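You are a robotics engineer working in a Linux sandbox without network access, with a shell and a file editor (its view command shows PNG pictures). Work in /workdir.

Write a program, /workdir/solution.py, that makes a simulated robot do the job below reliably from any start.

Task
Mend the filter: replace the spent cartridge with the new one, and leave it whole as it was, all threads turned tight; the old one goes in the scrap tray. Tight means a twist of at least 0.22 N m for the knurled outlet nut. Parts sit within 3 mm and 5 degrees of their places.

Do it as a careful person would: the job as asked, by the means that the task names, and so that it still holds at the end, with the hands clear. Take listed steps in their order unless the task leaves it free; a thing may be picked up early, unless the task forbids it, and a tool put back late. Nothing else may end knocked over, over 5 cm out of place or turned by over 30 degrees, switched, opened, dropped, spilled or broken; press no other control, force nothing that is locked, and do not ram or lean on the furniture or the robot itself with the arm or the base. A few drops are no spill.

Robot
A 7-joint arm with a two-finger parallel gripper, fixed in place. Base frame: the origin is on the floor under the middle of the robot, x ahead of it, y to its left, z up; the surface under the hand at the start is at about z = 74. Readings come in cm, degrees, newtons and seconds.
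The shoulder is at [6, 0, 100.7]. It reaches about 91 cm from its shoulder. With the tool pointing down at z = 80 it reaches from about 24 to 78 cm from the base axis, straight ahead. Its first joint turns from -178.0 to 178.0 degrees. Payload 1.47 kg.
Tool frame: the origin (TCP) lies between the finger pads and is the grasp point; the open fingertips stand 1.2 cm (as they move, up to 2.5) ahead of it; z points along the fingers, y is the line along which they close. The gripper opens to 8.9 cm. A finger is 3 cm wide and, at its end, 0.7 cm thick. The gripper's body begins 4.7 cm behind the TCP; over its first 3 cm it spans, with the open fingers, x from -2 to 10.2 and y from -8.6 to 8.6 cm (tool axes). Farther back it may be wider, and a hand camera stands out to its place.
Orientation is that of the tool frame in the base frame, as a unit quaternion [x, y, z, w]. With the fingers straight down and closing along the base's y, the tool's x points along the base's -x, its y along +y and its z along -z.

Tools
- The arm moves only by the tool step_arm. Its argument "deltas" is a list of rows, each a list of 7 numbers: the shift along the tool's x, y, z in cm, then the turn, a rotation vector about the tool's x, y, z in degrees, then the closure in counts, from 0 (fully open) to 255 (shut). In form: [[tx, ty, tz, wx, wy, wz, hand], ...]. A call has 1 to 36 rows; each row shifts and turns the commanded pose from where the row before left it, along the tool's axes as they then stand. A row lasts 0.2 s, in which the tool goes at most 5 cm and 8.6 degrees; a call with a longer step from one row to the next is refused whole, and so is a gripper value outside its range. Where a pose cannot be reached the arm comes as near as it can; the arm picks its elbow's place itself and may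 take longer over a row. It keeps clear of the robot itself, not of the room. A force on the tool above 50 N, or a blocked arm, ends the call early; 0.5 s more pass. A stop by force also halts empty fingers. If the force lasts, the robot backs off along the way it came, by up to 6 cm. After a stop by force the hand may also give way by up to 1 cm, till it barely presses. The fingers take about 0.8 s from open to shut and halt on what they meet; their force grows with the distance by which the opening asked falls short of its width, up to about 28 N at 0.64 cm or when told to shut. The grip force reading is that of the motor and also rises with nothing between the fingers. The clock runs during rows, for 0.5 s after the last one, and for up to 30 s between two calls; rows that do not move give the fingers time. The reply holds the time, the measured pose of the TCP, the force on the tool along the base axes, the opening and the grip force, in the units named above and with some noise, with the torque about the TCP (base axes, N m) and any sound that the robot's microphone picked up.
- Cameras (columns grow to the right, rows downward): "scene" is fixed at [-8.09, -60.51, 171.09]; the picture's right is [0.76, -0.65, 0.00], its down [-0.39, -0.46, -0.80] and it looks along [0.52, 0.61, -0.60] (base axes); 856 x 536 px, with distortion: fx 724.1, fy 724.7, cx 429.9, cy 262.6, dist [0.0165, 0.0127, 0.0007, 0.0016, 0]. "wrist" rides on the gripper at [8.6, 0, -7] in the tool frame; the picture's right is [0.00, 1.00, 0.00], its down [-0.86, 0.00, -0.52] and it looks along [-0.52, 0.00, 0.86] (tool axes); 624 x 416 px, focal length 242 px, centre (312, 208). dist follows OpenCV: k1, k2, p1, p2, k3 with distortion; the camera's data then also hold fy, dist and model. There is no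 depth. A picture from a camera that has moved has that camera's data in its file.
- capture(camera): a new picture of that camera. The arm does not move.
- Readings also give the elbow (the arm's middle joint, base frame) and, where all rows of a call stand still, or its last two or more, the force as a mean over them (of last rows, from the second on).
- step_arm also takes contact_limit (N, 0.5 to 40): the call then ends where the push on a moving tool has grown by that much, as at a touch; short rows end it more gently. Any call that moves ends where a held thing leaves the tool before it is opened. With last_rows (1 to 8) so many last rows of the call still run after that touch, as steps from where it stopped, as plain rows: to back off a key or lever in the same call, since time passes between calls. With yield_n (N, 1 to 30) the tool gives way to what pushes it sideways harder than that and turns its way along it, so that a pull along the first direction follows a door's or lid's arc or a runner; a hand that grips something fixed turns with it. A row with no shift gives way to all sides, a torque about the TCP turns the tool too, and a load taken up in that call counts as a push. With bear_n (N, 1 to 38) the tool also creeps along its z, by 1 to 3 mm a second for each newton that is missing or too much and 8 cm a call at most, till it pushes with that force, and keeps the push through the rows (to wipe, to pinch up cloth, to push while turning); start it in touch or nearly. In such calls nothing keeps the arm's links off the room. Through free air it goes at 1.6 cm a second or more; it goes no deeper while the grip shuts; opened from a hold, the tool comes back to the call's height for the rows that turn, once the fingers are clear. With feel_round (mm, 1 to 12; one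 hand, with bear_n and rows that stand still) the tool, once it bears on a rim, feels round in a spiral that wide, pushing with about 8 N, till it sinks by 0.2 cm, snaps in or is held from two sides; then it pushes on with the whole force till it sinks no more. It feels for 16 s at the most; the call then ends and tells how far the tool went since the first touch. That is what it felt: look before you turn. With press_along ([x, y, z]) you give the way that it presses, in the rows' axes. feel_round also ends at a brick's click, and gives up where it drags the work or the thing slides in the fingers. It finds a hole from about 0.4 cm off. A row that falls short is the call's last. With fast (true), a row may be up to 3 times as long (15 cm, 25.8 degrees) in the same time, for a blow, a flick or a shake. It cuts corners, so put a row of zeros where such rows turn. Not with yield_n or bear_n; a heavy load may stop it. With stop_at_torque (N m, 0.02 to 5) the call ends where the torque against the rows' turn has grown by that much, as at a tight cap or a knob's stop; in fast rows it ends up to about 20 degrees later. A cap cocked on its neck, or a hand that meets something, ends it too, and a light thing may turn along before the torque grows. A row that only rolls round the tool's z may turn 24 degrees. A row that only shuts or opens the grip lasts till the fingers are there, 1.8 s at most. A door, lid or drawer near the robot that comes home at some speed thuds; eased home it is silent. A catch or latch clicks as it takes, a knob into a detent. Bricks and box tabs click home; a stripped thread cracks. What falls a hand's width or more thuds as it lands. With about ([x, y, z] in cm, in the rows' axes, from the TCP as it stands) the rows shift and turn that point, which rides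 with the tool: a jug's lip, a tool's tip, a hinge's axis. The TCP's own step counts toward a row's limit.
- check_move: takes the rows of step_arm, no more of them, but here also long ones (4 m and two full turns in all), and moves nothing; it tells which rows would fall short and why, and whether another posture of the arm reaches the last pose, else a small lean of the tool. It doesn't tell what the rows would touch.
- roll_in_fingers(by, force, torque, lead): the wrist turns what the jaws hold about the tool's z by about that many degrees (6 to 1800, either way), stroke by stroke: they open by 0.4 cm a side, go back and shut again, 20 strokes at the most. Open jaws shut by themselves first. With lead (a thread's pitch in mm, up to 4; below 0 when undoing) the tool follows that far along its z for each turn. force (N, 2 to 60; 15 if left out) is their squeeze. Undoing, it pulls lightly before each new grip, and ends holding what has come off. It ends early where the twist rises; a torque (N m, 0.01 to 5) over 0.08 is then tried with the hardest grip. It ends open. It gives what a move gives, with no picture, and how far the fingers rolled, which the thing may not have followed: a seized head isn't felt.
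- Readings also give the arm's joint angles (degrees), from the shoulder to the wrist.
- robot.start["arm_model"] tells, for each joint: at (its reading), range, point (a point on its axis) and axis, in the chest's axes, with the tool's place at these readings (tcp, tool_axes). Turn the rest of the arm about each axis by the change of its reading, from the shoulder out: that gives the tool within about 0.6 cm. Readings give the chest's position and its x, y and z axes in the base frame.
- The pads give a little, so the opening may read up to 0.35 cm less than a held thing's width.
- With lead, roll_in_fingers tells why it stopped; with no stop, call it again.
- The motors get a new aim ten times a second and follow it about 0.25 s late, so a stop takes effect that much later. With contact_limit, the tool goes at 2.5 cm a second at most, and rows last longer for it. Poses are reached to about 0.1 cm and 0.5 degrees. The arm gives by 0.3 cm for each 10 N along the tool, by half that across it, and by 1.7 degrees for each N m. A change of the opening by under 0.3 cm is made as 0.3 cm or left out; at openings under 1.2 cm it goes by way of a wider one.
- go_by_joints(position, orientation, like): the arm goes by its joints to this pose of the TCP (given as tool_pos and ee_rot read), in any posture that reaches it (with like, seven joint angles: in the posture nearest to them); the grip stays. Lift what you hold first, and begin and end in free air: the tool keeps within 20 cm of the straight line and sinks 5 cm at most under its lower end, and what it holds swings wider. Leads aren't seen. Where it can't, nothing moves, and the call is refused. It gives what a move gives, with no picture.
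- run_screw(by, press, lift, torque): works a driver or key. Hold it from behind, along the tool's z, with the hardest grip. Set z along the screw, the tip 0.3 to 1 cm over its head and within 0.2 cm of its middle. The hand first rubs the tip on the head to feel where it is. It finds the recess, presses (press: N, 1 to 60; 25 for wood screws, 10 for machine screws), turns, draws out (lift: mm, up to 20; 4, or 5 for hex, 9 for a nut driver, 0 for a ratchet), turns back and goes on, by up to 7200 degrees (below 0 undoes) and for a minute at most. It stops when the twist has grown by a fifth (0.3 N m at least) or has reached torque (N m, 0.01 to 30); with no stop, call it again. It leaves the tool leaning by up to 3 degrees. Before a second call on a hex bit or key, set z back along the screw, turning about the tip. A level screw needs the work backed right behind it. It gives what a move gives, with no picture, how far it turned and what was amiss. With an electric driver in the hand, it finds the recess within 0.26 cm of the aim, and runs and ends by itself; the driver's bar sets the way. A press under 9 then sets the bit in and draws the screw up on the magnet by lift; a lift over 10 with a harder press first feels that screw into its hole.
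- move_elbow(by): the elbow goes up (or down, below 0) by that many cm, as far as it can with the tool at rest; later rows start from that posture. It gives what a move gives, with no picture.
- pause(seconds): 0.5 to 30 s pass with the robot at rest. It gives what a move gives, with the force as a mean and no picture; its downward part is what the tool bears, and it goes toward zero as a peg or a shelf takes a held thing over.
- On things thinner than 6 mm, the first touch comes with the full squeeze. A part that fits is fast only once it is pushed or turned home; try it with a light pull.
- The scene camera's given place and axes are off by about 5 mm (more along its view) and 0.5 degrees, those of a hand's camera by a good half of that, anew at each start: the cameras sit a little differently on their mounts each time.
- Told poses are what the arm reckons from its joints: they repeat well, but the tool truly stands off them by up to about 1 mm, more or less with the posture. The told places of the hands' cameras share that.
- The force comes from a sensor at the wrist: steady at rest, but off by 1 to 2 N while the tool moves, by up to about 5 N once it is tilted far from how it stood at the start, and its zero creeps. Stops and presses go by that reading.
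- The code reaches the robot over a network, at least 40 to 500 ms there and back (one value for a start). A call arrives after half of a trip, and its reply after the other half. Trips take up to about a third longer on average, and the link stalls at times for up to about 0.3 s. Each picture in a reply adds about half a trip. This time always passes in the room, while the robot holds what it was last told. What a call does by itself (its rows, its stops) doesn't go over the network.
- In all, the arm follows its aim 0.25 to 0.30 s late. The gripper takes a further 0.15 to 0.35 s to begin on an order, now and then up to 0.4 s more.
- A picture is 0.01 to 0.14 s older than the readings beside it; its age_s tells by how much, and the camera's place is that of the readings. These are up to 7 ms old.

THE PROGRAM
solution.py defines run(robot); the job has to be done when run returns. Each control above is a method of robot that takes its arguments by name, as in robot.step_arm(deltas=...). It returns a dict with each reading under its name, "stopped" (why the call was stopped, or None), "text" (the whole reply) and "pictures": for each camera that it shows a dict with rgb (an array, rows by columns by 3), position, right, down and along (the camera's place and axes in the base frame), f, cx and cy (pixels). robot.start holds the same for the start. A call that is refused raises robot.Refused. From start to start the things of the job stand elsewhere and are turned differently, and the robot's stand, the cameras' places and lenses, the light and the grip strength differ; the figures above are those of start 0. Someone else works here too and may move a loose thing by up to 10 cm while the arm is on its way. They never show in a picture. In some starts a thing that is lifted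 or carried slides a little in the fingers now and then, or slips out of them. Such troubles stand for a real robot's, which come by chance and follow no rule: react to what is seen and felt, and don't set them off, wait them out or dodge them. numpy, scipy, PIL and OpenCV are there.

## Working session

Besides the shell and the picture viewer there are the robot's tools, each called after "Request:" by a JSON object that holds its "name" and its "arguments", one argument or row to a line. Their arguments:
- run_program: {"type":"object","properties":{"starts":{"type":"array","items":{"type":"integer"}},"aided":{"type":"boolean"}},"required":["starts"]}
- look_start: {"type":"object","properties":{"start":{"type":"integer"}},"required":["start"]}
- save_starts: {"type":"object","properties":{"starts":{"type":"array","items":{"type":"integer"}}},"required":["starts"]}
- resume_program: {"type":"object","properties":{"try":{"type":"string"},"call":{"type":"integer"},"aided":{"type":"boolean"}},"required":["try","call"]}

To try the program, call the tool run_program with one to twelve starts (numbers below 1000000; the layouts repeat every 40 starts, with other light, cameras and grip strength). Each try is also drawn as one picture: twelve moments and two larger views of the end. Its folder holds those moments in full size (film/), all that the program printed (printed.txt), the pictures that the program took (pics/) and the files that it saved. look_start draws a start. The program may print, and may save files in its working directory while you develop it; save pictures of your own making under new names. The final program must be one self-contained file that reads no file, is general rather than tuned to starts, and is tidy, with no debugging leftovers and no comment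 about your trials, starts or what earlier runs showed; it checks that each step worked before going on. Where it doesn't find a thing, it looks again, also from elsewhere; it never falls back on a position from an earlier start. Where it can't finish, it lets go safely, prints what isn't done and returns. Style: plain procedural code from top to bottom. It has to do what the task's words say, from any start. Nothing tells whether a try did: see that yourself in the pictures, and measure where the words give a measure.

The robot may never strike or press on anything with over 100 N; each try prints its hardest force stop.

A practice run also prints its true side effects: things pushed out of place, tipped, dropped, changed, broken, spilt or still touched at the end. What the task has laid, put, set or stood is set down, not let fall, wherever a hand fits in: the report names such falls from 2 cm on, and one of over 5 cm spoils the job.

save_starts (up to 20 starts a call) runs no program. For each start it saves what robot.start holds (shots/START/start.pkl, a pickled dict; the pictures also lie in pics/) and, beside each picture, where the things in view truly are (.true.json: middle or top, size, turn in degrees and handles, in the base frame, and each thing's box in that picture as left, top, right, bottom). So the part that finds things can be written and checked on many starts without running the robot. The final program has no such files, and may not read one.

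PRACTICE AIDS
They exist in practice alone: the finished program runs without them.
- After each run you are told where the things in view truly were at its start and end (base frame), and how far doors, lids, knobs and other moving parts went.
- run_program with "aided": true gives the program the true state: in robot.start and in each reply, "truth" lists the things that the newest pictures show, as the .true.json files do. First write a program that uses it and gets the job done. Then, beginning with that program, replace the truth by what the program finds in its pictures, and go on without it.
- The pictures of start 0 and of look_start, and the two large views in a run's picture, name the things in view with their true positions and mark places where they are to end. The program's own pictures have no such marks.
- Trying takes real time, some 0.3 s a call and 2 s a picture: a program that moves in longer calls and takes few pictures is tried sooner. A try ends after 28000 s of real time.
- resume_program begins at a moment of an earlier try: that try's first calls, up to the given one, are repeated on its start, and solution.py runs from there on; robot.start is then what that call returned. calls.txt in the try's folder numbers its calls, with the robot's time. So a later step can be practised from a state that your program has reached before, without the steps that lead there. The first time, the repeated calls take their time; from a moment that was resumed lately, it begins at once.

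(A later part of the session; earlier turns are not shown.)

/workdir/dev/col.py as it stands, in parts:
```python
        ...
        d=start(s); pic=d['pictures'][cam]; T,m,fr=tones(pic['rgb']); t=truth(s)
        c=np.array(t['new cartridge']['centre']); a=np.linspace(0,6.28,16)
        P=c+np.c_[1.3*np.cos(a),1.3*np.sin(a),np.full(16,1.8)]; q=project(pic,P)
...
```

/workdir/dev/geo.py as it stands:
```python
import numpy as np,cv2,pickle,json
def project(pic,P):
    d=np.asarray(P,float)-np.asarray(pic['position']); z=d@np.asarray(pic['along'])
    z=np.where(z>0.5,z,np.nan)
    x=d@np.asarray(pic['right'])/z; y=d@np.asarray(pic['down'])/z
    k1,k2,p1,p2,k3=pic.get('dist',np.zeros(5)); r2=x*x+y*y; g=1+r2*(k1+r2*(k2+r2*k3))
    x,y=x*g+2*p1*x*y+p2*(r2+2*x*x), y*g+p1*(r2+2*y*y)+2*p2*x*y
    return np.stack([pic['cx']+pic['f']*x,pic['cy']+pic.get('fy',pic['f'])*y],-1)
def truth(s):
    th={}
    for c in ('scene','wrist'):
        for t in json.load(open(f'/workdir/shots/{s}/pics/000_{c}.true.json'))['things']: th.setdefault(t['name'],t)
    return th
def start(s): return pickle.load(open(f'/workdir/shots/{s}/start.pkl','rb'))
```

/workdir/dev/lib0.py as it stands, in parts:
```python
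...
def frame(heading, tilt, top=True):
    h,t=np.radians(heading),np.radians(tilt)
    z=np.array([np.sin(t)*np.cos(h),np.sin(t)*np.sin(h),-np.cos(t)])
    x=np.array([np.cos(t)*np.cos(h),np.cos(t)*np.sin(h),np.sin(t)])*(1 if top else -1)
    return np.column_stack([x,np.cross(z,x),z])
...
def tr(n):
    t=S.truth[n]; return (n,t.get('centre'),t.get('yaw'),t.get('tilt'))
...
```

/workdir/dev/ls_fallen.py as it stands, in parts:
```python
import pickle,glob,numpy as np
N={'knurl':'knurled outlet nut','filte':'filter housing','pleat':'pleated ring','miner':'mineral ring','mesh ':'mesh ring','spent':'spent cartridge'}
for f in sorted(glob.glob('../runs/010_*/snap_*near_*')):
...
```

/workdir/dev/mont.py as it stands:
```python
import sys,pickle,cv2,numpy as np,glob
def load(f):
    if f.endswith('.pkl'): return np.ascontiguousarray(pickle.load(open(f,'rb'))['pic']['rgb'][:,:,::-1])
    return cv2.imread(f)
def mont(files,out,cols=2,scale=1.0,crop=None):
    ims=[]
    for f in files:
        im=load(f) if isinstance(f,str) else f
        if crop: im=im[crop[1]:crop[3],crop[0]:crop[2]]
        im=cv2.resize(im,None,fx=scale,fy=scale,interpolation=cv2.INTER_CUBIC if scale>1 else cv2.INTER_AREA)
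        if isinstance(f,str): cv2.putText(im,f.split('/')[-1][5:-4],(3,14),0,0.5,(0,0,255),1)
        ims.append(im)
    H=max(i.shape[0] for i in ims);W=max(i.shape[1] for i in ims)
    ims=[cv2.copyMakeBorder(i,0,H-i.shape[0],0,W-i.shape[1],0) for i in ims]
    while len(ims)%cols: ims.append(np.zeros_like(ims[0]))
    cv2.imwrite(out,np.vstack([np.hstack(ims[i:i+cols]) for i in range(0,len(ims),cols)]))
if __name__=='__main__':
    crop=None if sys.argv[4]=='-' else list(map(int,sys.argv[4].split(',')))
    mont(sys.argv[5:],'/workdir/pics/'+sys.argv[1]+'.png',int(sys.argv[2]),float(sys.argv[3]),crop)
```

View /workdir/pics/a.png

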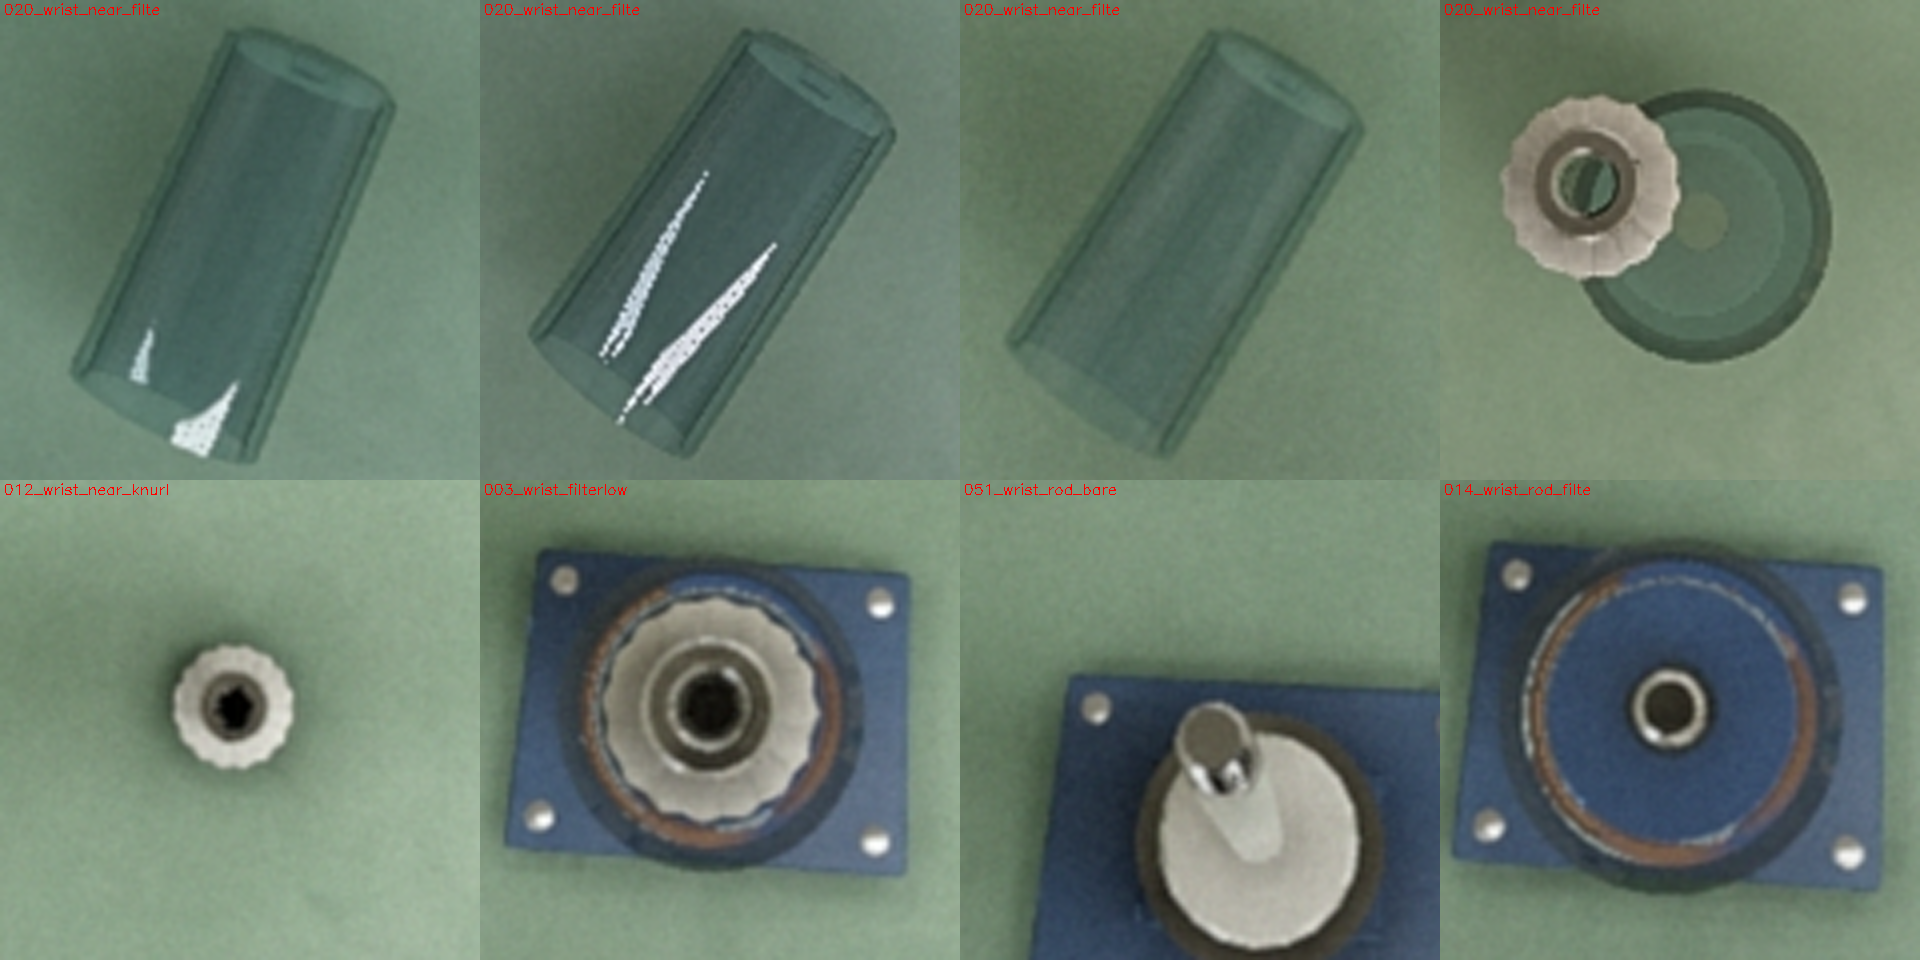

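```bash
cd /workdir/dev; cat > prof.py <<'E'
import pickle,glob,numpy as np,cv2,sys
from geo import *
from scipy.ndimage import map_coordinates
from scipy.optimize import minimize
from scipy.signal import find_peaks
def prof(pic,c,rs):
    a=np.linspace(0,2*np.pi,90,endpoint=False); P=c+np.stack([np.outer(rs,np.cos(a)),np.outer(rs,np.sin(a)),0*np.outer(rs,a)],-1); q=project(pic,P)
    im=pic['rgb'].astype(float); v=np.stack([map_coordinates(im[...,k],[q[...,1],q[...,0]],order=1) for k in range(3)],-1)
    return v
def show(f,name,dz=0):
    d=pickle.load(open(f,'rb')); pic=d['pic']; t=d['truth'][name]; c=np.array(t['centre'])+[0,0,t['size'][2]/2+dz]; R=t['size'][0]/2
    rs=np.arange(0.2,R+0.4,0.02)
    def cost(e):
        v=prof(pic,c+[*e,0],np.arange(R-0.35,R+0.35,0.02)); g=np.linalg.norm(np.diff(v,axis=0),axis=2); return -(np.sqrt(g).mean(1)**4).sum()
    best=min(((cost((x,y)),x,y) for x in np.arange(-.5,.51,.05) for y in np.arange(-.5,.51,.05))); e=minimize(cost,best[1:],method='Nelder-Mead').x
    v=prof(pic,c+[*e,0],rs); g=np.median(np.linalg.norm(np.diff(v,axis=0),axis=2),1); pk=find_peaks(g,height=0.8,prominence=0.4)[0]
    print(f[8:].replace('snap_','').replace('_wrist','')[:34].ljust(34),'d=%.1f'%(pic['position'][2]-c[2]),np.round(e,2),[(round(float(rs[i]+0.01),2),int(g[i]*5)) for i in pk])
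N={'filte':'filter housing','pleat':'pleated ring','miner':'mineral ring','mesh ':'mesh ring','spent':'spent cartridge','new c':'new cartridge'}
for k,n in N.items():
    for f in sorted(glob.glob('../runs/007_start7/snap_*_over_'+k+'*')+glob.glob('../runs/007_start7/snap_*_at_'+k+'*')+glob.glob('../runs/010_start34/snap_*_rod_'+k+'*')): show(f,n)
for f in glob.glob('../runs/010_*/snap_*filterlow*')+glob.glob('../runs/007_start7/snap_*nutlook*'): show(f,'knurled outlet nut')
E
python3 prof.py
```

```text
007_start7/004_over_filte.pkl      d=15.6 [-0.14 -0.54] [(1.29, 7), (2.01, 15), (2.15, 10), (2.25, 11), (2.49, 20), (2.61, 18)]
007_start7/005_at_filte.pkl        d=10.0 [ 0.33 -0.16] [(0.47, 170), (0.57, 307), (0.71, 80), (1.87, 87), (2.05, 18), (2.19, 72), (2.37, 50), (2.59, 110), (2.85, 9)]
007_start7/072_over_filte.pkl      d=15.6 [0.33 0.15] [(0.55, 23), (1.45, 5), (2.25, 74), (2.39, 12), (2.63, 113)]
007_start7/073_at_filte.pkl        d=10.0 [0.33 0.12] [(0.53, 40), (0.57, 43), (1.25, 12), (2.19, 59), (2.37, 22), (2.59, 163)]
010_start34/014_rod_filte.pkl      d=15.9 [-0.11 -0.52] [(1.37, 10), (1.61, 10), (2.03, 9), (2.65, 21), (2.69, 22)]
007_start7/011_over_pleat.pkl      d=15.6 [ 0.34 -0.11] [(0.27, 13), (0.41, 81), (0.51, 158), (0.61, 246), (0.75, 92), (1.97, 49)]
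007_start7/012_at_pleat.pkl        d=12.5 [ 0.38 -0.17] [(0.41, 109), (0.47, 155), (0.59, 219), (0.67, 34), (0.75, 77), (1.99, 98)]
007_start7/064_over_pleat.pkl      d=15.6 [ 0.41 -0.04] [(0.63, 122), (0.77, 52), (1.99, 53), (2.35, 12)]
007_start7/065_at_pleat.pkl        d=12.4 [ 0.41 -0.07] [(0.65, 115), (0.77, 78), (1.97, 89)]
010_start34/022_rod_pleat.pkl      d=16.8 [-0.04  0.24] [(0.41, 155), (0.61, 162), (0.77, 54), (2.07, 18)]
007_start7/018_over_miner.pkl      d=15.5 [ 0.36 -0.16] [(0.45, 87), (0.61, 213), (0.65, 172), (0.75, 110), (1.03, 8), (2.01, 146)]
007_start7/019_at_miner.pkl        d=11.7 [ 0.35 -0.18] [(0.43, 16), (0.57, 194), (0.65, 328), (0.75, 85), (1.11, 6), (1.97, 177)]
007_start7/056_over_miner.pkl      d=15.6 [ 0.38 -0.05] [(0.65, 152), (0.75, 71), (2.01, 104), (2.27, 10)]
007_start7/057_at_miner.pkl        d=11.8 [ 0.39 -0.04] [(0.63, 215), (0.75, 84), (1.99, 140), (2.25, 10)]
010_start34/030_rod_miner.pkl      d=17.0 [-0.16  0.07] [(0.23, 45), (0.61, 82), (0.71, 48), (1.05, 9), (2.09, 61)]
007_start7/025_over_mesh .pkl      d=15.9 [ 0.4  -0.15] [(0.39, 17), (0.63, 61), (0.79, 95), (1.95, 96), (2.03, 224)]
007_start7/026_at_mesh .pkl        d=12.9 [ 0.35 -0.15] [(0.43, 18), (0.53, 23), (0.69, 37), (0.75, 60), (1.95, 134), (2.01, 259), (2.09, 28)]
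007_start7/048_over_mesh .pkl      d=21.4 [ 0.26 -0.41] [(0.49, 16), (0.65, 187), (0.77, 63), (1.99, 123)]
007_start7/049_at_mesh .pkl        d=13.3 [ 0.22 -0.41] [(0.39, 8), (0.63, 153), (0.75, 288), (1.71, 5), (1.97, 263), (2.37, 11)]
010_start34/038_rod_mesh .pkl      d=19.2 [-0.15  0.14] [(0.31, 17), (0.65, 62), (1.05, 7), (1.95, 18), (2.11, 62)]
007_start7/032_over_spent.pkl      d=15.6 [ 0.35 -0.15] [(0.27, 22), (0.45, 14), (0.51, 16), (0.57, 19), (0.69, 61), (0.79, 76), (0.91, 20), (0.95, 21), (2.01, 159)]
007_start7/033_at_spent.pkl        d=11.0 [ 0.36 -0.17] [(0.57, 9), (0.73, 24), (0.91, 13), (1.07, 10), (1.31, 10), (1.61, 9), (1.99, 156)]
010_start34/043_rod_spent.pkl      d=20.5 [-0.21  0.05] [(0.53, 74), (0.63, 44), (2.09, 54), (2.23, 58)]
007_start7/040_over_new c.pkl      d=15.5 [ 0.39 -0.09] [(0.65, 281), (0.75, 37), (2.01, 232)]
007_start7/041_at_new c.pkl        d=11.1 [ 0.41 -0.1 ] [(0.65, 371), (0.75, 74), (1.99, 261), (2.21, 8)]
010_start25/003_filterlow.pkl      d=15.6 [0.09 0.35] [(0.31, 20), (0.39, 41), (0.53, 133), (0.65, 85), (0.93, 123), (1.05, 31), (1.61, 165), (1.85, 48), (1.99, 44)]
010_start34/003_filterlow.pkl      d=15.5 [-0.07  0.2 ] [(0.51, 118), (0.65, 88), (0.93, 114), (1.07, 47), (1.37, 15), (1.47, 21), (1.61, 128), (1.73, 48), (1.89, 28), (1.99, 35)]
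010_start15/003_filterlow.pkl      d=15.6 [ 0.15 -0.05] [(0.29, 11), (0.37, 47), (0.53, 134), (0.65, 107), (0.95, 146), (1.05, 64), (1.17, 13), (1.35, 14), (1.63, 161), (1.73, 96), (1.81, 66), (1.93, 45), (2.01, 39)]
010_start59/003_filterlow.pkl      d=15.5 [ 0.17 -0.  ] [(0.31, 42), (0.37, 79), (0.53, 192), (0.63, 173), (0.95, 254), (1.05, 81), (1.31, 17), (1.61, 273), (1.77, 85), (1.81, 72), (1.87, 59), (1.99, 82)]
010_start14/003_filterlow.pkl      d=15.6 [0.11 0.06] [(0.51, 116), (0.67, 83), (0.95, 114), (1.07, 45), (1.31, 14), (1.65, 135), (1.83, 31), (2.03, 38)]
010_start0/003_filterlow.pkl       d=15.6 [0.39 0.27] [(0.35, 44), (0.51, 140), (0.63, 98), (0.91, 142), (1.03, 33), (1.55, 168), (1.73, 46), (1.83, 35), (1.95, 37)]
010_start42/003_filterlow.pkl      d=15.6 [ 0.16 -0.21] [(0.31, 16), (0.39, 55), (0.55, 129), (0.67, 81), (0.93, 148), (1.63, 173), (1.83, 45), (1.91, 42), (2.01, 38)]
010_start11/003_filterlow.pkl      d=15.5 [-0.21  0.08] [(0.31, 12), (0.55, 128), (0.65, 91), (0.97, 121), (1.09, 40), (1.67, 139), (1.81, 39), (1.93, 20), (2.07, 46)]
007_start7/080_nutlook.pkl         d=15.8 [ 0.27 -0.21] [(0.47, 121), (0.53, 133), (0.63, 68), (0.93, 96), (1.01, 62), (1.59, 168), (1.89, 12)]
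```

```bash
mkdir -p /workdir/src && cd /workdir/src && cat > a_head.py <<'E'
"""Mend the shower filter: take it apart, swap the cartridge and build it up again.

Lengths are in cm, angles in degrees and forces in N, all in the robot's base frame.
"""
from types import SimpleNamespace

import cv2
import numpy as np
from scipy.ndimage import map_coordinates
from scipy.optimize import least_squares
from scipy.spatial.transform import Rotation

UP = np.array([0.0, 0.0, 1.0])
SHOULDER = np.array([6.0, 0.0])
CAMERA = np.array([8.6, 0.0, -7.0])  # in the tool frame
TABLE = 74.0
TRAY_FLOOR = TABLE + 0.4
PLATE_TOP = TABLE + 0.6
ROD_TIP = TABLE + 15.15
LEAN = 47.0  # with the fingers leaning so, the hand camera looks straight down on what they hold


def describe(name, radius, height, seat, tone, light, walls=None, rims=None, two_way=True):
    """A round part: its walls (radius, from, to) and rims (radius, level) count from its middle.

    seat is the height of its foot over the table in the whole filter. tone is its hue against
    the table's, as log(R/G) and log(B/G), and light the range of its log brightness likewise.
    """
    half = height / 2
    return SimpleNamespace(name=name, radius=radius, height=height, seat=TABLE + seat,
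                           tone=np.array(tone), light=light, two_way=two_way,
                           walls=walls or [(radius, -half, half)],
                           rims=rims or [(0.66, half), (0.66, -half)], place=None)


NUT = describe("outlet nut", 1.7, 2.3, 14.1, (0.16, 0.10), (-0.9, 0.7), two_way=False,
               walls=[(1.7, -1.15, 0.2), (0.95, 0.25, 1.15)], rims=[(0.55, 1.15), (0.55, -1.15)])
HOUSING = describe("housing", 2.75, 10.2, 3.9, (-0.06, 0.06), (-0.7, -0.08), two_way=False,
                   walls=[(2.75, -5.1, 4.9)], rims=[(2.33, 4.8), (0.57, 5.1)])
PLEATED = describe("pleated ring", 2.04, 1.7, 11.7, (-0.19, 0.50), (-1.4, 0.3))
MINERAL = describe("mineral ring", 2.04, 2.2, 9.5, (0.57, -0.38), (-1.2, 0.3))
MESH = describe("mesh ring", 2.04, 1.3, 8.2, (0.17, 0.09), (-1.1, 0.5))
SPENT = describe("spent cartridge", 2.04, 3.6, 4.6, (0.30, -0.14), (-1.5, 0.3))
NEW = describe("new cartridge", 2.04, 3.6, 4.6, (0.16, 0.11), (-2.5, 0.7))
PARTS = [NUT, HOUSING, PLEATED, MINERAL, MESH, SPENT, NEW]

arm = SimpleNamespace()    # the robot, its last reply and what it was last told
bench = SimpleNamespace()  # what has been found on the table


class Stuck(Exception):
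    """The job cannot go on."""


class Mishap(Exception):
    """A step went wrong; the part has to be looked for and the step done again."""


def level(angle):
    """The horizontal unit vector of a heading."""
    return np.array([np.cos(np.radians(angle)), np.sin(np.radians(angle)), 0.0])


def heading_of(vector):
    return np.degrees(np.arctan2(vector[1], vector[0]))


def outward(point):
    """The heading from the shoulder to a point."""
    return heading_of(point[:2] - SHOULDER)


def at_height(point, z):
    return np.array([point[0], point[1], z], float)


def apart(a, b):
    """The horizontal distance between points."""
    return np.linalg.norm(np.asarray(a)[..., :2] - np.asarray(b)[..., :2], axis=-1)


def lean_of(axis):
    """The angle between an axis and the vertical."""
    return np.degrees(np.arccos(np.clip(axis[2], -1, 1)))


E
cat > b_vision.py <<'E'
# ---------------------------------------------------------------- pictures

def prepare(picture, shift=0.0):
    """A picture with its colours taken against the green table's, and with its edges."""
    rgb = cv2.GaussianBlur(picture["rgb"].astype(np.float32), (0, 0), 0.7)
    red, green, blue = np.moveaxis(np.log(rgb + 8), 2, 0)
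    tone = np.dstack([red - green, blue - green, green])
    table = (red + blue - 2 * green < -0.2) & (red < green - 0.05) & (blue < green - 0.02) & (green > 4.2)
    if not table.any():
        table[:] = True
    tone -= np.median(tone[table], axis=0)
    dx, dy = cv2.Sobel(rgb, -1, 1, 0) / 8, cv2.Sobel(rgb, -1, 0, 1) / 8
    edges = np.dstack([(dx * dx - dy * dy).mean(2), (2 * dx * dy).mean(2)])
    return SimpleNamespace(
        rgb=rgb, tone=tone, edges=cv2.GaussianBlur(edges, (0, 0), 0.8),
        table=(np.linalg.norm(tone[..., :2], axis=2) < 0.1) & (tone[..., 2] > -0.9),
        eye=np.array(picture["position"]) + shift,
        axes=np.array([picture["right"], picture["down"], picture["along"]]),
        focal=np.array([picture["f"], picture.get("fy", picture["f"])]),
        middle=np.array([picture["cx"], picture["cy"]]),
        dist=np.array(picture.get("dist", np.zeros(5)), float))


def project(view, points):
    """The pixels (column, row) of points."""
    local = (points - view.eye) @ view.axes.T
    depth = np.maximum(local[..., 2], 0.01)
    x, y = np.clip(local[..., 0] / depth, -2, 2), np.clip(local[..., 1] / depth, -2, 2)
    if view.dist.any():
        k1, k2, p1, p2, k3 = view.dist
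        r2 = x * x + y * y
        gain = 1 + r2 * (k1 + r2 * (k2 + r2 * k3))
        x, y = (x * gain + 2 * p1 * x * y + p2 * (r2 + 2 * x * x),
                y * gain + 2 * p2 * x * y + p1 * (r2 + 2 * y * y))
    return np.stack([x, y], -1) * view.focal + view.middle


def pick(image, pixels):
    """The image's values at pixels, zero outside it."""
    column, row = np.moveaxis(np.rint(pixels).astype(int), -1, 0)
    inside = (column >= 0) & (column < image.shape[1]) & (row >= 0) & (row < image.shape[0])
    values = image[row * inside, column * inside]
    values[~inside] = 0
    return values


def grid(middle, reach, step):
    """A level square grid of points round a middle, in rows."""
    ticks = np.arange(-round(reach / step), round(reach / step) + 1) * step
    return middle + np.stack([*np.meshgrid(ticks, ticks), np.zeros((len(ticks),) * 2)], -1)


def spokes(view, centres, axes, angles):
    """Unit vectors round each axis, from the camera's side on, and the camera's distance from it."""
    to_eye = view.eye - centres + 1e-4
    front = to_eye - axes * np.sum(to_eye * axes, -1, keepdims=True)
    distance = np.linalg.norm(front, axis=-1, keepdims=True)
    front = (front / distance)[:, None]
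    side = np.cross(axes[:, None], front)
    return np.cos(angles)[..., None] * front + np.sin(angles)[..., None] * side, distance


def outline(view, part, centres, axes, count):
    """Points on the part's edges for each pose, the steps between them and which of them show."""
    centre, axis = centres[:, None], axes[:, None]
    radial, distance = spokes(view, centres, axes, np.arange(count) * 2 * np.pi / count)
    eye_level = np.sum((view.eye - centre) * axis, -1)
    points, steps, shown = [], [], []
    circles = [(radius, height, np.sign(height), False) for radius, height in part.rims]
    for radius, low, high in part.walls:
        circles += [(radius, low, -1, True), (radius, high, 1, True)]
        graze = np.arccos(np.minimum(radius / distance, 1)) * np.repeat([1, -1], count // 4)
        heights = np.tile(np.linspace(low, high, count // 4 + 2)[1:-1], 2)
        points.append(centre + radius * spokes(view, centres, axes, graze)[0] + heights[:, None] * axis)
        steps.append(np.broadcast_to(axis * (high - low) / (count // 4), points[-1].shape))
        shown.append(graze != 0)
    for radius, height, facing, walled in circles:
        points.append(centre + radius * radial + height * axis)
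        steps.append(np.cross(axis, radial) * 2 * np.pi * radius / count)
        wall_shows = np.sum((view.eye - centre) * radial, -1) > radius
        shown.append((facing * (eye_level - height) > 0) | (wall_shows & walled))
    return np.concatenate(points, 1), np.concatenate(steps, 1), np.concatenate(shown, 1)


def trace(view, points, steps):
    """The pixels of edge points, the edges' normals there and the lengths they stand for."""
    pixels = project(view, points)
    run = (project(view, points + steps / 100) - pixels) * 100
    length = np.linalg.norm(run, axis=-1) + 1e-9
    return pixels, run[..., ::-1] * [1, -1] / length[..., None], length


def colour_map(view, part):
    """How well each pixel has the part's colour, from 0 to 1."""
    spread = 0.05 + 0.25 * np.linalg.norm(part.tone)
    hue = np.exp(-np.sum((view.tone[..., :2] - part.tone) ** 2, -1) / spread ** 2 / 2)
    return hue * (view.tone[..., 2] > part.light[0]) * (view.tone[..., 2] < part.light[1])


def colour_match(view, colours, part, centres, axes):
    """For each pose, how well the part's faces that show have its colour."""
    radius, low, high = part.walls[0]
    centre, axis = centres[:, None], axes[:, None]
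    radial = spokes(view, centres, axes, np.arange(12) * np.pi / 6)[0]
    faces = [(0.75 * radius, low, -axis, radius), (0.75 * radius, high, axis, radius)]
    faces += [(radius, low + share * (high - low), radial, 2 * (high - low) / 3) for share in (0.15, 0.5, 0.85)]
    total = weight = 1e-9
    for spoke, height, normal, area in faces:
        points = centre + spoke * radial + height * axis
        to_eye = view.eye - points
        seen = area * np.maximum(np.sum(to_eye * normal, -1), 0) / np.linalg.norm(to_eye, axis=-1)
        total = total + np.sum(seen * pick(colours, project(view, points)), -1)
        weight = weight + np.sum(seen, -1)
    return total / weight


def edge_match(view, part, centres, axes):
    """For each pose, how much of the part's outline runs along edges of the picture."""
    points, steps, shown = outline(view, part, centres, axes, 24)
    pixels, normals, length = trace(view, points, steps)
    nx, ny = normals[..., 0], normals[..., 1]
    edges = pick(view.edges, pixels)
    strength = np.sqrt(np.maximum(edges[..., 0] * (nx * nx - ny * ny) + edges[..., 1] * 2 * nx * ny, 0))
    return np.sum(length * shown * strength / (strength + 4), -1) / np.sum(length * shown, -1)


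def edge_offsets(view, pixels, normals):
    """How far along its normal each pixel is from the nearest clear edge, and if there is one."""
    ticks = np.arange(-4, 4.1, 0.5)
    line = pixels[:, None] + ticks[:, None] * normals[:, None]
    profile = np.stack([map_coordinates(view.rgb[..., c], [line[..., 1], line[..., 0]], order=1, mode="nearest")
                        for c in range(3)], -1)
    slope = np.sqrt(np.mean((profile[:, 2:] - profile[:, :-2]) ** 2, -1))
    before, here, after = slope[:, :-2], slope[:, 1:-1], slope[:, 2:]
    peaks = (here >= before) * (here > after) * (here > 1.8) * np.sqrt(here) * np.exp(-ticks[2:-2] ** 2 / 8)
    best = np.arange(len(pixels)), peaks.argmax(1)
    fraction = (after - before) / np.maximum(2 * here - before - after, 1e-6) / 4
    found = peaks[best] > 0
    return (ticks[2:-2][best[1]] + fraction[best]) * found, found


def refine(view, part, centre, axis, free):
    """Fit a pose to the picture's edges; free picks from shifts (0 to 2) and turns (3 to 5).

    Gives the pose and the share of the outline that then lies on edges.
    """
    def moved(change, points):
        step = np.zeros(6)
        step[free] = change
        return centre + step[:3] + Rotation.from_rotvec(step[3:] / 3).apply(points - centre)

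    def misses(change):
        across = np.sum((project(view, moved(change, points)) - pixels) * normals, -1) - offsets
        return np.concatenate([across * weight, change])

    for rounds_left in (4, 3, 2, 1, 0):
        points, steps, shown = outline(view, part, centre[None], axis[None], 64)
        points = points[shown]
        pixels, normals, length = trace(view, points, steps[shown])
        offsets, found = edge_offsets(view, pixels, normals)
        weight = found * np.sqrt(length / length.max())
        if rounds_left:
            change = least_squares(misses, np.zeros(len(free)), loss="cauchy", f_scale=0.5).x
            centre, tip = moved(change, np.array([centre, centre + axis]))
            axis = tip - centre
    return centre, axis, np.sum(length * found * np.exp(-offsets ** 2 / 2)) / np.sum(length)


def best_pose(view, part, centres, axes, free):
    """The best of many poses of a part, refined: its centre, its axis and a score from 0 to 1."""
    colours = colour_map(view, part)
    blocks = np.array_split(np.arange(len(centres)), len(centres) // 4000 + 1)
    colour = np.concatenate([colour_match(view, colours, part, centres[b], axes[b]) for b in blocks])
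    keep = np.argsort(-colour)[:6000]
    centres, axes = centres[keep], axes[keep]
    rough = edge_match(view, part, centres, axes) * np.sqrt(colour[keep] + 0.05)
    fits = []
    for _ in range(3):
        i = rough.argmax()
        centre, axis, support = refine(view, part, centres[i], axes[i], free)
        hue = colour_match(view, colours, part, centre[None], axis[None])[0]
        fits.append(SimpleNamespace(centre=centre, axis=axis, support=support, hue=hue,
                                    score=support * min(1, 0.2 + 1.6 * hue)))
        rough[(np.linalg.norm(centres - centres[i], axis=1) < 0.5) & (axes @ axes[i] > 0.95)] = -1
    return max(fits, key=lambda fit: fit.score)


def see_upright(view, part, centre, reach, rise=0.0):
    """The part upright near a place; with rise, its height may differ by that much too."""
    step = 1.2 * (np.linalg.norm(view.eye - centre - UP * part.height / 2)) / view.focal[0]
    sight = (view.eye - centre) / (view.eye - centre)[2]
    lifts = np.arange(-round(rise / step / 4), round(rise / step / 4) + 1) * step * 4
    centres = np.concatenate([grid(centre + sight * lift, reach, step).reshape(-1, 3) for lift in lifts])
    return best_pose(view, part, centres, np.tile(UP, (len(centres), 1)), [0, 1, 2] if rise else [0, 1])


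E
cd ../dev; cat > vt.py <<'E'
import pickle,glob,time,sys,numpy as np
import geo
exec(''.join(open(f).read() for f in sorted(glob.glob('/workdir/src/[a-z]_*.py'))))
np.set_printoptions(precision=2,suppress=True,linewidth=170)
NAMES={'knurled outlet nut':NUT,'filter housing':HOUSING,'pleated ring':PLEATED,'mineral ring':MINERAL,'mesh ring':MESH,'spent cartridge':SPENT,'new cartridge':NEW}
SHORT={n[:5]:n for n in NAMES}
def load(f):
    d=pickle.load(open(f,'rb')); return prepare(d['pic']),d
def short(f): return f.split('runs/')[1].replace('snap_','').replace('_wrist','').replace('_start','s')[:-4].ljust(28)
def draw(view,part,centre,axis,im=None,col=(255,255,0),k=1):
    if im is None: im=cv2.resize(np.clip(view.rgb,0,255).astype(np.uint8),None,fx=k,fy=k,interpolation=cv2.INTER_CUBIC)
    p,s,sh=outline(view,part,centre[None],axis[None],32)
    for q in project(view,p[sh]): cv2.circle(im,tuple(int(round((v+.5)*k-.5)) for v in q),1,col,-1)
    return im
E
cat > t1.py <<'E'
from vt import *
for f in sorted(glob.glob('../runs/007_start7/snap_*')):
    tag=f.split('_wrist_')[-1][:-4]
    if tag.split('_')[0] not in('over','up','align','free') : continue
    v,d=load(f); n=SHORT[tag[-5:]]; c=np.array(d['truth'][n]['centre']); t=time.time()
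    r=see_upright(v,NAMES[n],c,0.9,1.2); print(short(f),r.centre-c,'%.2f %.2f %.1fs'%(r.support,r.hue,time.time()-t))
E
python3 t1.py
```

```text
007s7/004_over_filte         [ 0.76 -0.23 -0.32] 0.53 0.12 0.4s
007s7/007_up_filte           [ 0.6  -0.28  0.45] 0.50 0.42 0.4s
007s7/010_free_filte         [ 0.34  0.12 -0.4 ] 0.96 0.87 0.4s
007s7/011_over_pleat         [ 0.38 -0.12 -0.47] 0.86 0.74 0.2s
007s7/014_up_pleat           [ 0.33 -0.15 -0.37] 0.87 0.76 0.3s
007s7/017_free_pleat         [ 0.41 -0.04 -0.5 ] 0.89 0.89 0.3s
007s7/018_over_miner         [ 0.37 -0.16 -0.2 ] 0.92 0.85 0.3s
007s7/021_up_miner           [ 0.31 -0.2  -0.4 ] 0.87 0.89 0.3s
007s7/024_free_miner         [ 0.4  -0.02 -0.36] 0.92 0.93 0.3s
007s7/025_over_mesh          [ 0.41 -0.15 -0.07] 0.86 0.86 0.2s
007s7/028_up_mesh            [ 0.37 -0.18 -0.47] 0.87 0.83 0.3s
007s7/031_free_mesh          [ 0.23 -0.43 -0.42] 0.90 0.95 0.3s
007s7/032_over_spent         [ 0.36 -0.16 -0.25] 0.89 0.87 0.3s
007s7/035_up_spent           [ 0.4  -0.2  -0.41] 0.89 0.81 0.3s
007s7/038_free_spent         [ 1.01 -0.74 -0.89] 0.39 0.20 0.1s
007s7/040_over_new c         [ 0.4  -0.09 -0.27] 0.98 0.95 0.2s
007s7/043_up_new c           [ 0.34 -0.04 -0.39] 0.90 0.83 0.3s
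007s7/045_align_new c        [ 0.29 -0.13 -0.36] 0.88 0.84 0.3s
007s7/047_free_new c         [ 0.32 -0.15 -0.28] 0.80 0.87 0.3s
007s7/048_over_mesh          [ 0.24 -0.41 -0.41] 0.97 0.96 0.1s
007s7/051_up_mesh            [ 0.17 -0.4  -0.63] 0.85 0.95 0.3s
007s7/053_align_mesh         [ 0.38 -0.15 -0.4 ] 0.87 0.82 0.3s
007s7/055_free_mesh          [ 0.39 -0.13 -0.03] 0.90 0.90 0.2s
007s7/056_over_miner         [ 0.39 -0.05 -0.31] 0.96 0.91 0.3s
007s7/059_up_miner           [ 0.38 -0.02 -0.37] 0.89 0.83 0.3s
007s7/061_align_miner        [ 0.33 -0.24 -0.42] 0.86 0.88 0.3s
007s7/063_free_miner         [ 0.35 -0.17 -0.34] 0.89 0.84 0.3s
007s7/064_over_pleat         [ 0.4  -0.05 -0.3 ] 0.95 0.79 0.3s
007s7/067_up_pleat           [ 0.38 -0.04 -0.38] 0.85 0.88 0.3s
007s7/069_align_pleat        [ 0.35 -0.23 -0.41] 0.87 0.70 0.3s
007s7/071_free_pleat         [ 0.4  -0.19 -0.35] 0.87 0.80 0.3s
007s7/072_over_filte         [ 0.35  0.16 -0.4 ] 0.98 0.89 0.3s
007s7/075_up_filte           [ 0.75  1.06 -0.04] 0.46 0.85 0.1s
007s7/077_align_filte        [ 0.58  0.77 -1.12] 0.00 0.00 0.1s
007s7/079_free_filte         [ 1.1  -2.71  1.05] 0.00 0.00 0.0s
```

```bash
cd /workdir/dev; cat > t2.py <<'E'
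from vt import *
import mont
ims=[]
for k in ('004','005','006','007','008','075','076','038'):
    f=glob.glob(f'../runs/007_start7/snap_{k}*')[0]; tag=f.split('_wrist_')[-1][:-4]
    v,d=load(f); n=SHORT[tag[-5:]]; c=np.array(d['truth'][n]['centre'])
    r=see_upright(v,NAMES[n],c,0.9,1.2); print(short(f),c,r.centre-c,'%.2f %.2f'%(r.support,r.hue),d['state']['tool_pos'])
    im=draw(v,NAMES[n],r.centre,r.axis,k=2.5); ims.append(im[480:900,570:990,::-1].copy())
mont.mont(ims,'../pics/a.png',4)
E
python3 t2.py
```

```text
007s7/004_over_filte         [66. -1. 83.] [ 0.76 -0.23 -0.32] 0.53 0.12 [65.34, -0.96, 92.65]
007s7/005_at_filte           [66. -1. 83.] [ 0.3  -0.14  1.27] 0.53 0.34 [65.29, -0.95, 87.03]
007s7/006_grip_filte         [66. -1. 83.] [ 0.31 -0.13  1.28] 0.44 0.33 [65.28, -0.98, 87.06]
007s7/007_up_filte           [66.  -1.  95.7] [ 0.6  -0.28  0.45] 0.50 0.42 [65.3, -1.38, 99.75]
007s7/008_carry_filte        [54.  39.4 95.1] [ 0.37  0.06 -0.45] 0.81 0.88 [54.33, 38.31, 99.64]
007s7/075_up_filte           [58.3 47.  76.7] [ 0.75  1.06 -0.04] 0.46 0.85 [53.65, 38.6, 94.22]
007s7/076_carry_filte        [58.3 47.  76.7] [ 0.03  1.02 -1.13] 0.00 0.00 [65.25, -1.06, 99.8]
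007s7/038_free_spent         [ 78.  -34.2  75.8] [ 1.01 -0.74 -0.89] 0.39 0.20 [60.04, -21.23, 77.77]
```

View /workdir/pics/a.png

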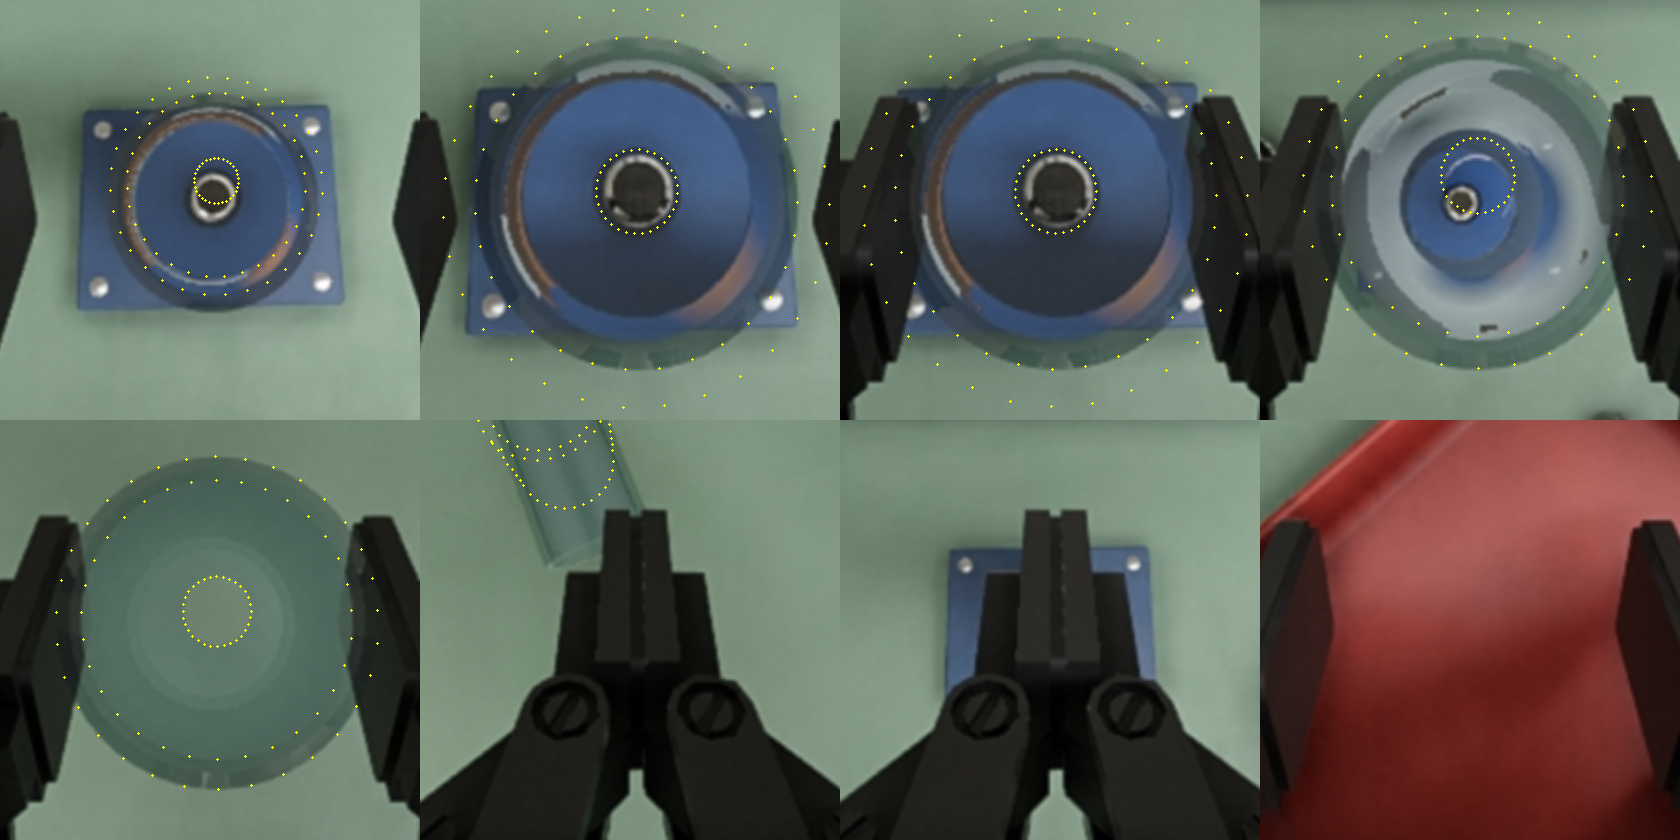

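```bash
cd /workdir/src && python3 - <<'E'
s=open('a_head.py').read()
s=s.replace("rims=rims or [(0.66, half), (0.66, -half)], place=None)","rims=[(0.66, half), (0.66, -half)] if rims is None else rims, place=None)")
s=s.replace("walls=[(2.75, -5.1, 4.9)], rims=[(2.33, 4.8), (0.57, 5.1)])","walls=[(2.75, -5.1, 4.9)], rims=[])")
open('a_head.py','w').write(s)
s=open('b_vision.py').read()
s=s.replace("circles += [(radius, low, -1, True), (radius, high, 1, True)]","circles += [(radius, low, -(low < 0), True), (radius, high, 1, True)]")
s=s.replace('''def prepare(picture, shift=0.0):
    """A picture with its colours taken against the green table's, and with its edges."""''','''def prepare(picture, shift=0.0):
    """A picture with its colours taken against the green table's, its edges and its camera."""''')
s=s.replace('''    return SimpleNamespace(
        rgb=rgb,''','''    patches = cv2.connectedComponents((tone[..., 2] < -0.9).astype(np.uint8))[1]
    hand = np.isin(patches, patches[-len(rgb) // 8:]) & (patches > 0)
    hand[-len(rgb) // 20:] = True
    return SimpleNamespace(
        hand=cv2.dilate(hand.astype(np.uint8), np.ones((5, 5))) > 0,
        rgb=rgb,''')
s=s.replace("return hue * (view.tone[..., 2] > part.light[0]) * (view.tone[..., 2] < part.light[1])","return hue * (view.tone[..., 2] > part.light[0]) * (view.tone[..., 2] < part.light[1])")
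s=s.replace('''def best_pose(view, part, centres, axes, free):''','''def best_pose(view, colours, part, centres, axes, free):''').replace('''    colours = colour_map(view, part)
    blocks''','''    blocks''')
s=s.replace('''    return best_pose(view, part, centres, np.tile(UP, (len(centres), 1)), [0, 1, 2] if rise else [0, 1])
''','''    colours = np.ones(view.table.shape) if part is HOUSING else colour_map(view, part)
    return best_pose(view, colours, part, centres, np.tile(UP, (len(centres), 1)), [0, 1, 2] if rise else [0, 1])


def see_loose(view, part, around, reach, ruled_out=()):
    """The part on the table near a place, standing or lying; None if nothing has its colour."""
    around = at_height(around, TABLE + 2)
    step = 1.3 * np.linalg.norm(view.eye - around) / view.focal[0]
    colours = colour_map(view, part) * ~view.hand
    spots = grid(around, reach, step).reshape(-1, 3)
    spots = spots[pick(cv2.blur(colours, (9, 9)), project(view, spots)) > 0.15]
    spots = spots[on_table(spots)]
    for point in ruled_out:
        spots = spots[apart(spots, point) > 2.5]
    if not len(spots):
        return None
    ring = np.array([level(angle) for angle in range(0, 360, 30)])
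    inside = pick(colours, project(view, spots[:, None] + 0.5 * part.radius * ring)).mean(1)
    outside = pick(view.table * (1 - colours), project(view, spots[:, None] + (part.height / 2 + 3) * ring)).mean(1)
    spots = spots[np.argsort(-inside * (outside + 0.3))[:2000]]
    turn = np.degrees(1.5 * step / np.hypot(part.radius, part.height / 2))
    standing = [UP, -UP] if part is NUT else [UP]
    lying = [level(angle) for angle in np.arange(0, 360 if part is NUT else 180, turn)]
    fits = []
    for axes, height in ((standing, part.height / 2), (lying, part.radius)):
        sight = (view.eye - spots) / (view.eye - spots)[:, 2:]
        centres = spots + sight * (TABLE + height - around[2])
        fits.append(best_pose(view, colours, part, np.repeat(centres, len(axes), 0),
                              np.tile(axes, (len(spots), 1)), [0, 1, 5]))
    return max(fits, key=lambda fit: fit.score)


def patches_of(mask, least):
    """The connected patches of a mask that have so many pixels, as masks, the largest first."""
    _, labels, stats, _ = cv2.connectedComponentsWithStats(mask.astype(np.uint8))
    order = 1 + np.argsort(-stats[1:, cv2.CC_STAT_AREA])
    return [labels == i for i in order if stats[i, cv2.CC_STAT_AREA] >= least]


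def see_plates(view):
    """Blue patches of the base plate's size with table all round, as (score, middle)."""
    step = 0.4
    points = grid(at_height(SHOULDER, PLATE_TOP), 90, step)
    pixels = project(view, points)
    tone, table = pick(view.tone, pixels), pick(view.table, pixels)
    blue = (tone[..., 1] > 0.22) & (tone[..., 1] - tone[..., 0] > 0.3) & (apart(points, SHOULDER) < 85)
    found = []
    for patch in patches_of(cv2.morphologyEx(blue.astype(np.uint8), cv2.MORPH_CLOSE, np.ones((5, 5))), 100):
        core = cv2.morphologyEx(patch.astype(np.uint8), cv2.MORPH_OPEN, np.ones((3, 3))) > 0
        border = (cv2.dilate(patch.astype(np.uint8), np.ones((15, 15))) > 0) & ~patch
        size = np.exp(-np.log(patch.sum() * step ** 2 / 90) ** 2)
        if core.any():
            found.append((size * table[border].mean(), points[core].mean(0)))
    return [entry for entry in found if entry[0] > 0.1]


def see_tray(view, around):
    """The middle, heading and seen area of the red tray near a place, or None."""
    step = 0.25
    points = grid(at_height(around, TABLE + 2.2), 50, step)
    tone = pick(view.tone, project(view, points))
    red = (tone[..., 0] > 0.4) & (tone[..., 1] > -0.15)
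    for patch in patches_of(red, 60 / step ** 2):
        middle, sides, angle = cv2.minAreaRect(points[patch][:, :2].astype(np.float32))
        if 12.5 < max(sides) < 17.5 and 9.5 < min(sides) < 14.5:
            return SimpleNamespace(middle=at_height(middle, TRAY_FLOOR), heading=angle + 90 * (sides[1] > sides[0]))
    return None


def see_back(view):
    """Points along the foot of what stands behind the filter: the leaflet or the wall."""
    depths = np.arange(9, 50, 0.5)
    feet = []
    for aside in np.arange(-40, 40.1, 1.5):
        line = at_height(bench.rod, TABLE) + aside * bench.left + depths[:, None] * bench.ahead
        tone = pick(view.tone, project(view, line))
        pale = (np.linalg.norm(tone[:, :2] - NEW.tone, axis=1) < 0.09) & (tone[:, 2] > -0.7)
        other = pale | (tone[:, 1] > 0.2)
        starts = [i for i in range(len(depths) - 12) if pale[i] and other[i:i + 12].mean() > 0.9]
        if starts:
            feet.append(line[starts[0]])
    return np.array(feet).reshape(-1, 3)


def on_table(points):
    """Which points are within reach and not behind the leaflet's foot."""
    free = (apart(points, SHOULDER) < 88) & ((points - bench.rod) @ bench.ahead > -46)
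    for foot in bench.back:
        offset = points - foot
        free &= (np.abs(offset @ bench.left) > 0.8) | (offset @ bench.ahead < 0)
    return free
''')
open('b_vision.py','w').write(s)
E
cd ../dev; cat >> vt.py <<'E'
def setbench(F,back=None):
    bench.rod=at_height(F,ROD_TIP); bench.ahead=level(outward(bench.rod)); bench.left=level(outward(bench.rod)+90); bench.back=np.zeros((0,3)) if back is None else back
E
cat > t3.py <<'E'
from vt import *
for s in range(40):
    d=geo.start(s); t=geo.truth(s); F=np.array(t['filter housing']['centre']); out=[]
    for c in('scene','wrist'):
        v=prepare(d['pictures'][c]); r=sorted(see_plates(v),key=lambda e:-e[0]); tr=see_tray(v,F)
        out.append(str([(round(float(a),2),round(float(apart(b,F)),1)) for a,b in r[:3]])+' T '+('-' if tr is None else '%.1f'%apart(tr.middle,t['scrap tray'].get('centre',t['scrap tray'].get('top')))))
    print(s,' | '.join(out))
E
python3 t3.py
```

```text
0 [(0.78, 2.3)] T 0.8 | [(0.71, 2.0)] T 0.7
1 [(0.81, 2.2)] T 1.0 | [(0.71, 0.7)] T 0.5
2 [(0.79, 1.1)] T 0.7 | [(0.75, 1.4)] T 0.3
3 [(0.79, 1.9)] T 1.3 | [(0.82, 1.8)] T 0.2
4 [(0.81, 1.1)] T 0.3 | [(0.68, 1.0)] T 0.1
5 [(0.68, 1.8)] T 0.3 | [(0.76, 1.6)] T 0.7
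6 [(0.78, 0.9)] T 1.7 | [(0.74, 1.6)] T 0.2
7 [(0.82, 3.0)] T 2.1 | [(0.75, 1.8)] T 0.6
8 [(0.73, 1.0)] T 0.6 | [(0.7, 2.2)] T 1.5
9 [(0.75, 0.7)] T 0.6 | [(0.74, 1.1)] T 0.1
10 [(0.77, 1.5)] T 0.3 | [(0.74, 2.0)] T 0.7
11 [(0.82, 1.0)] T 1.2 | [(0.78, 0.8)] T -
12 [(0.81, 1.3)] T 0.3 | [(0.74, 1.1)] T 0.2
13 [(0.77, 1.1)] T 0.5 | [(0.68, 0.7)] T 0.5
14 [(0.82, 3.2)] T 1.6 | [(0.74, 0.9)] T 0.5
15 [(0.75, 0.9)] T 1.4 | [(0.69, 1.2)] T 0.4
16 [(0.79, 2.1)] T 1.2 | [(0.75, 1.2)] T 0.3
17 [(0.82, 1.2)] T 1.2 | [(0.62, 2.1)] T 1.1
18 [(0.8, 3.6)] T 1.6 | [(0.62, 2.3)] T 1.1
19 [(0.7, 1.4)] T 0.2 | [(0.68, 0.8)] T 0.4
20 [(0.74, 2.5)] T 1.4 | [(0.38, 2.4)] T 0.1
21 [(0.86, 0.7)] T 1.0 | [(0.75, 0.6)] T 0.5
22 [(0.8, 0.9)] T 0.5 | [(0.52, 1.4)] T 0.3
23 [(0.67, 4.3)] T 2.7 | [(0.39, 3.8)] T 1.3
24 [(0.74, 3.2)] T 1.7 | [(0.72, 2.1)] T 1.2
25 [(0.81, 0.4)] T 0.9 | [(0.55, 2.4)] T 0.8
26 [(0.82, 0.7)] T 0.9 | [(0.7, 1.2)] T 0.3
27 [(0.8, 1.4)] T 0.5 | [(0.74, 1.7)] T 0.9
28 [(0.59, 3.7)] T 2.5 | [(0.63, 1.2)] T 0.1
29 [(0.79, 1.8)] T 1.0 | [(0.59, 1.9)] T 0.3
30 [(0.83, 3.0)] T 1.6 | [(0.72, 2.0)] T 1.1
31 [(0.81, 0.7)] T 0.6 | [(0.74, 1.5)] T 0.6
32 [(0.78, 0.5)] T 0.9 | [(0.76, 0.5)] T 0.6
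33 [(0.75, 0.8)] T 0.9 | [(0.73, 2.2)] T 0.6
34 [(0.8, 1.5)] T 0.7 | [(0.72, 1.3)] T 0.4
35 [(0.82, 3.3)] T 1.6 | [(0.73, 1.1)] T 0.4
36 [(0.73, 2.3)] T 1.5 | [(0.74, 1.6)] T 1.0
37 [(0.83, 2.7)] T 1.5 | [(0.75, 1.7)] T 0.3
38 [(0.78, 1.4)] T 1.1 | [(0.75, 1.2)] T 0.8
39 [(0.87, 0.3)] T 0.9 | [(0.77, 1.0)] T 0.4
```

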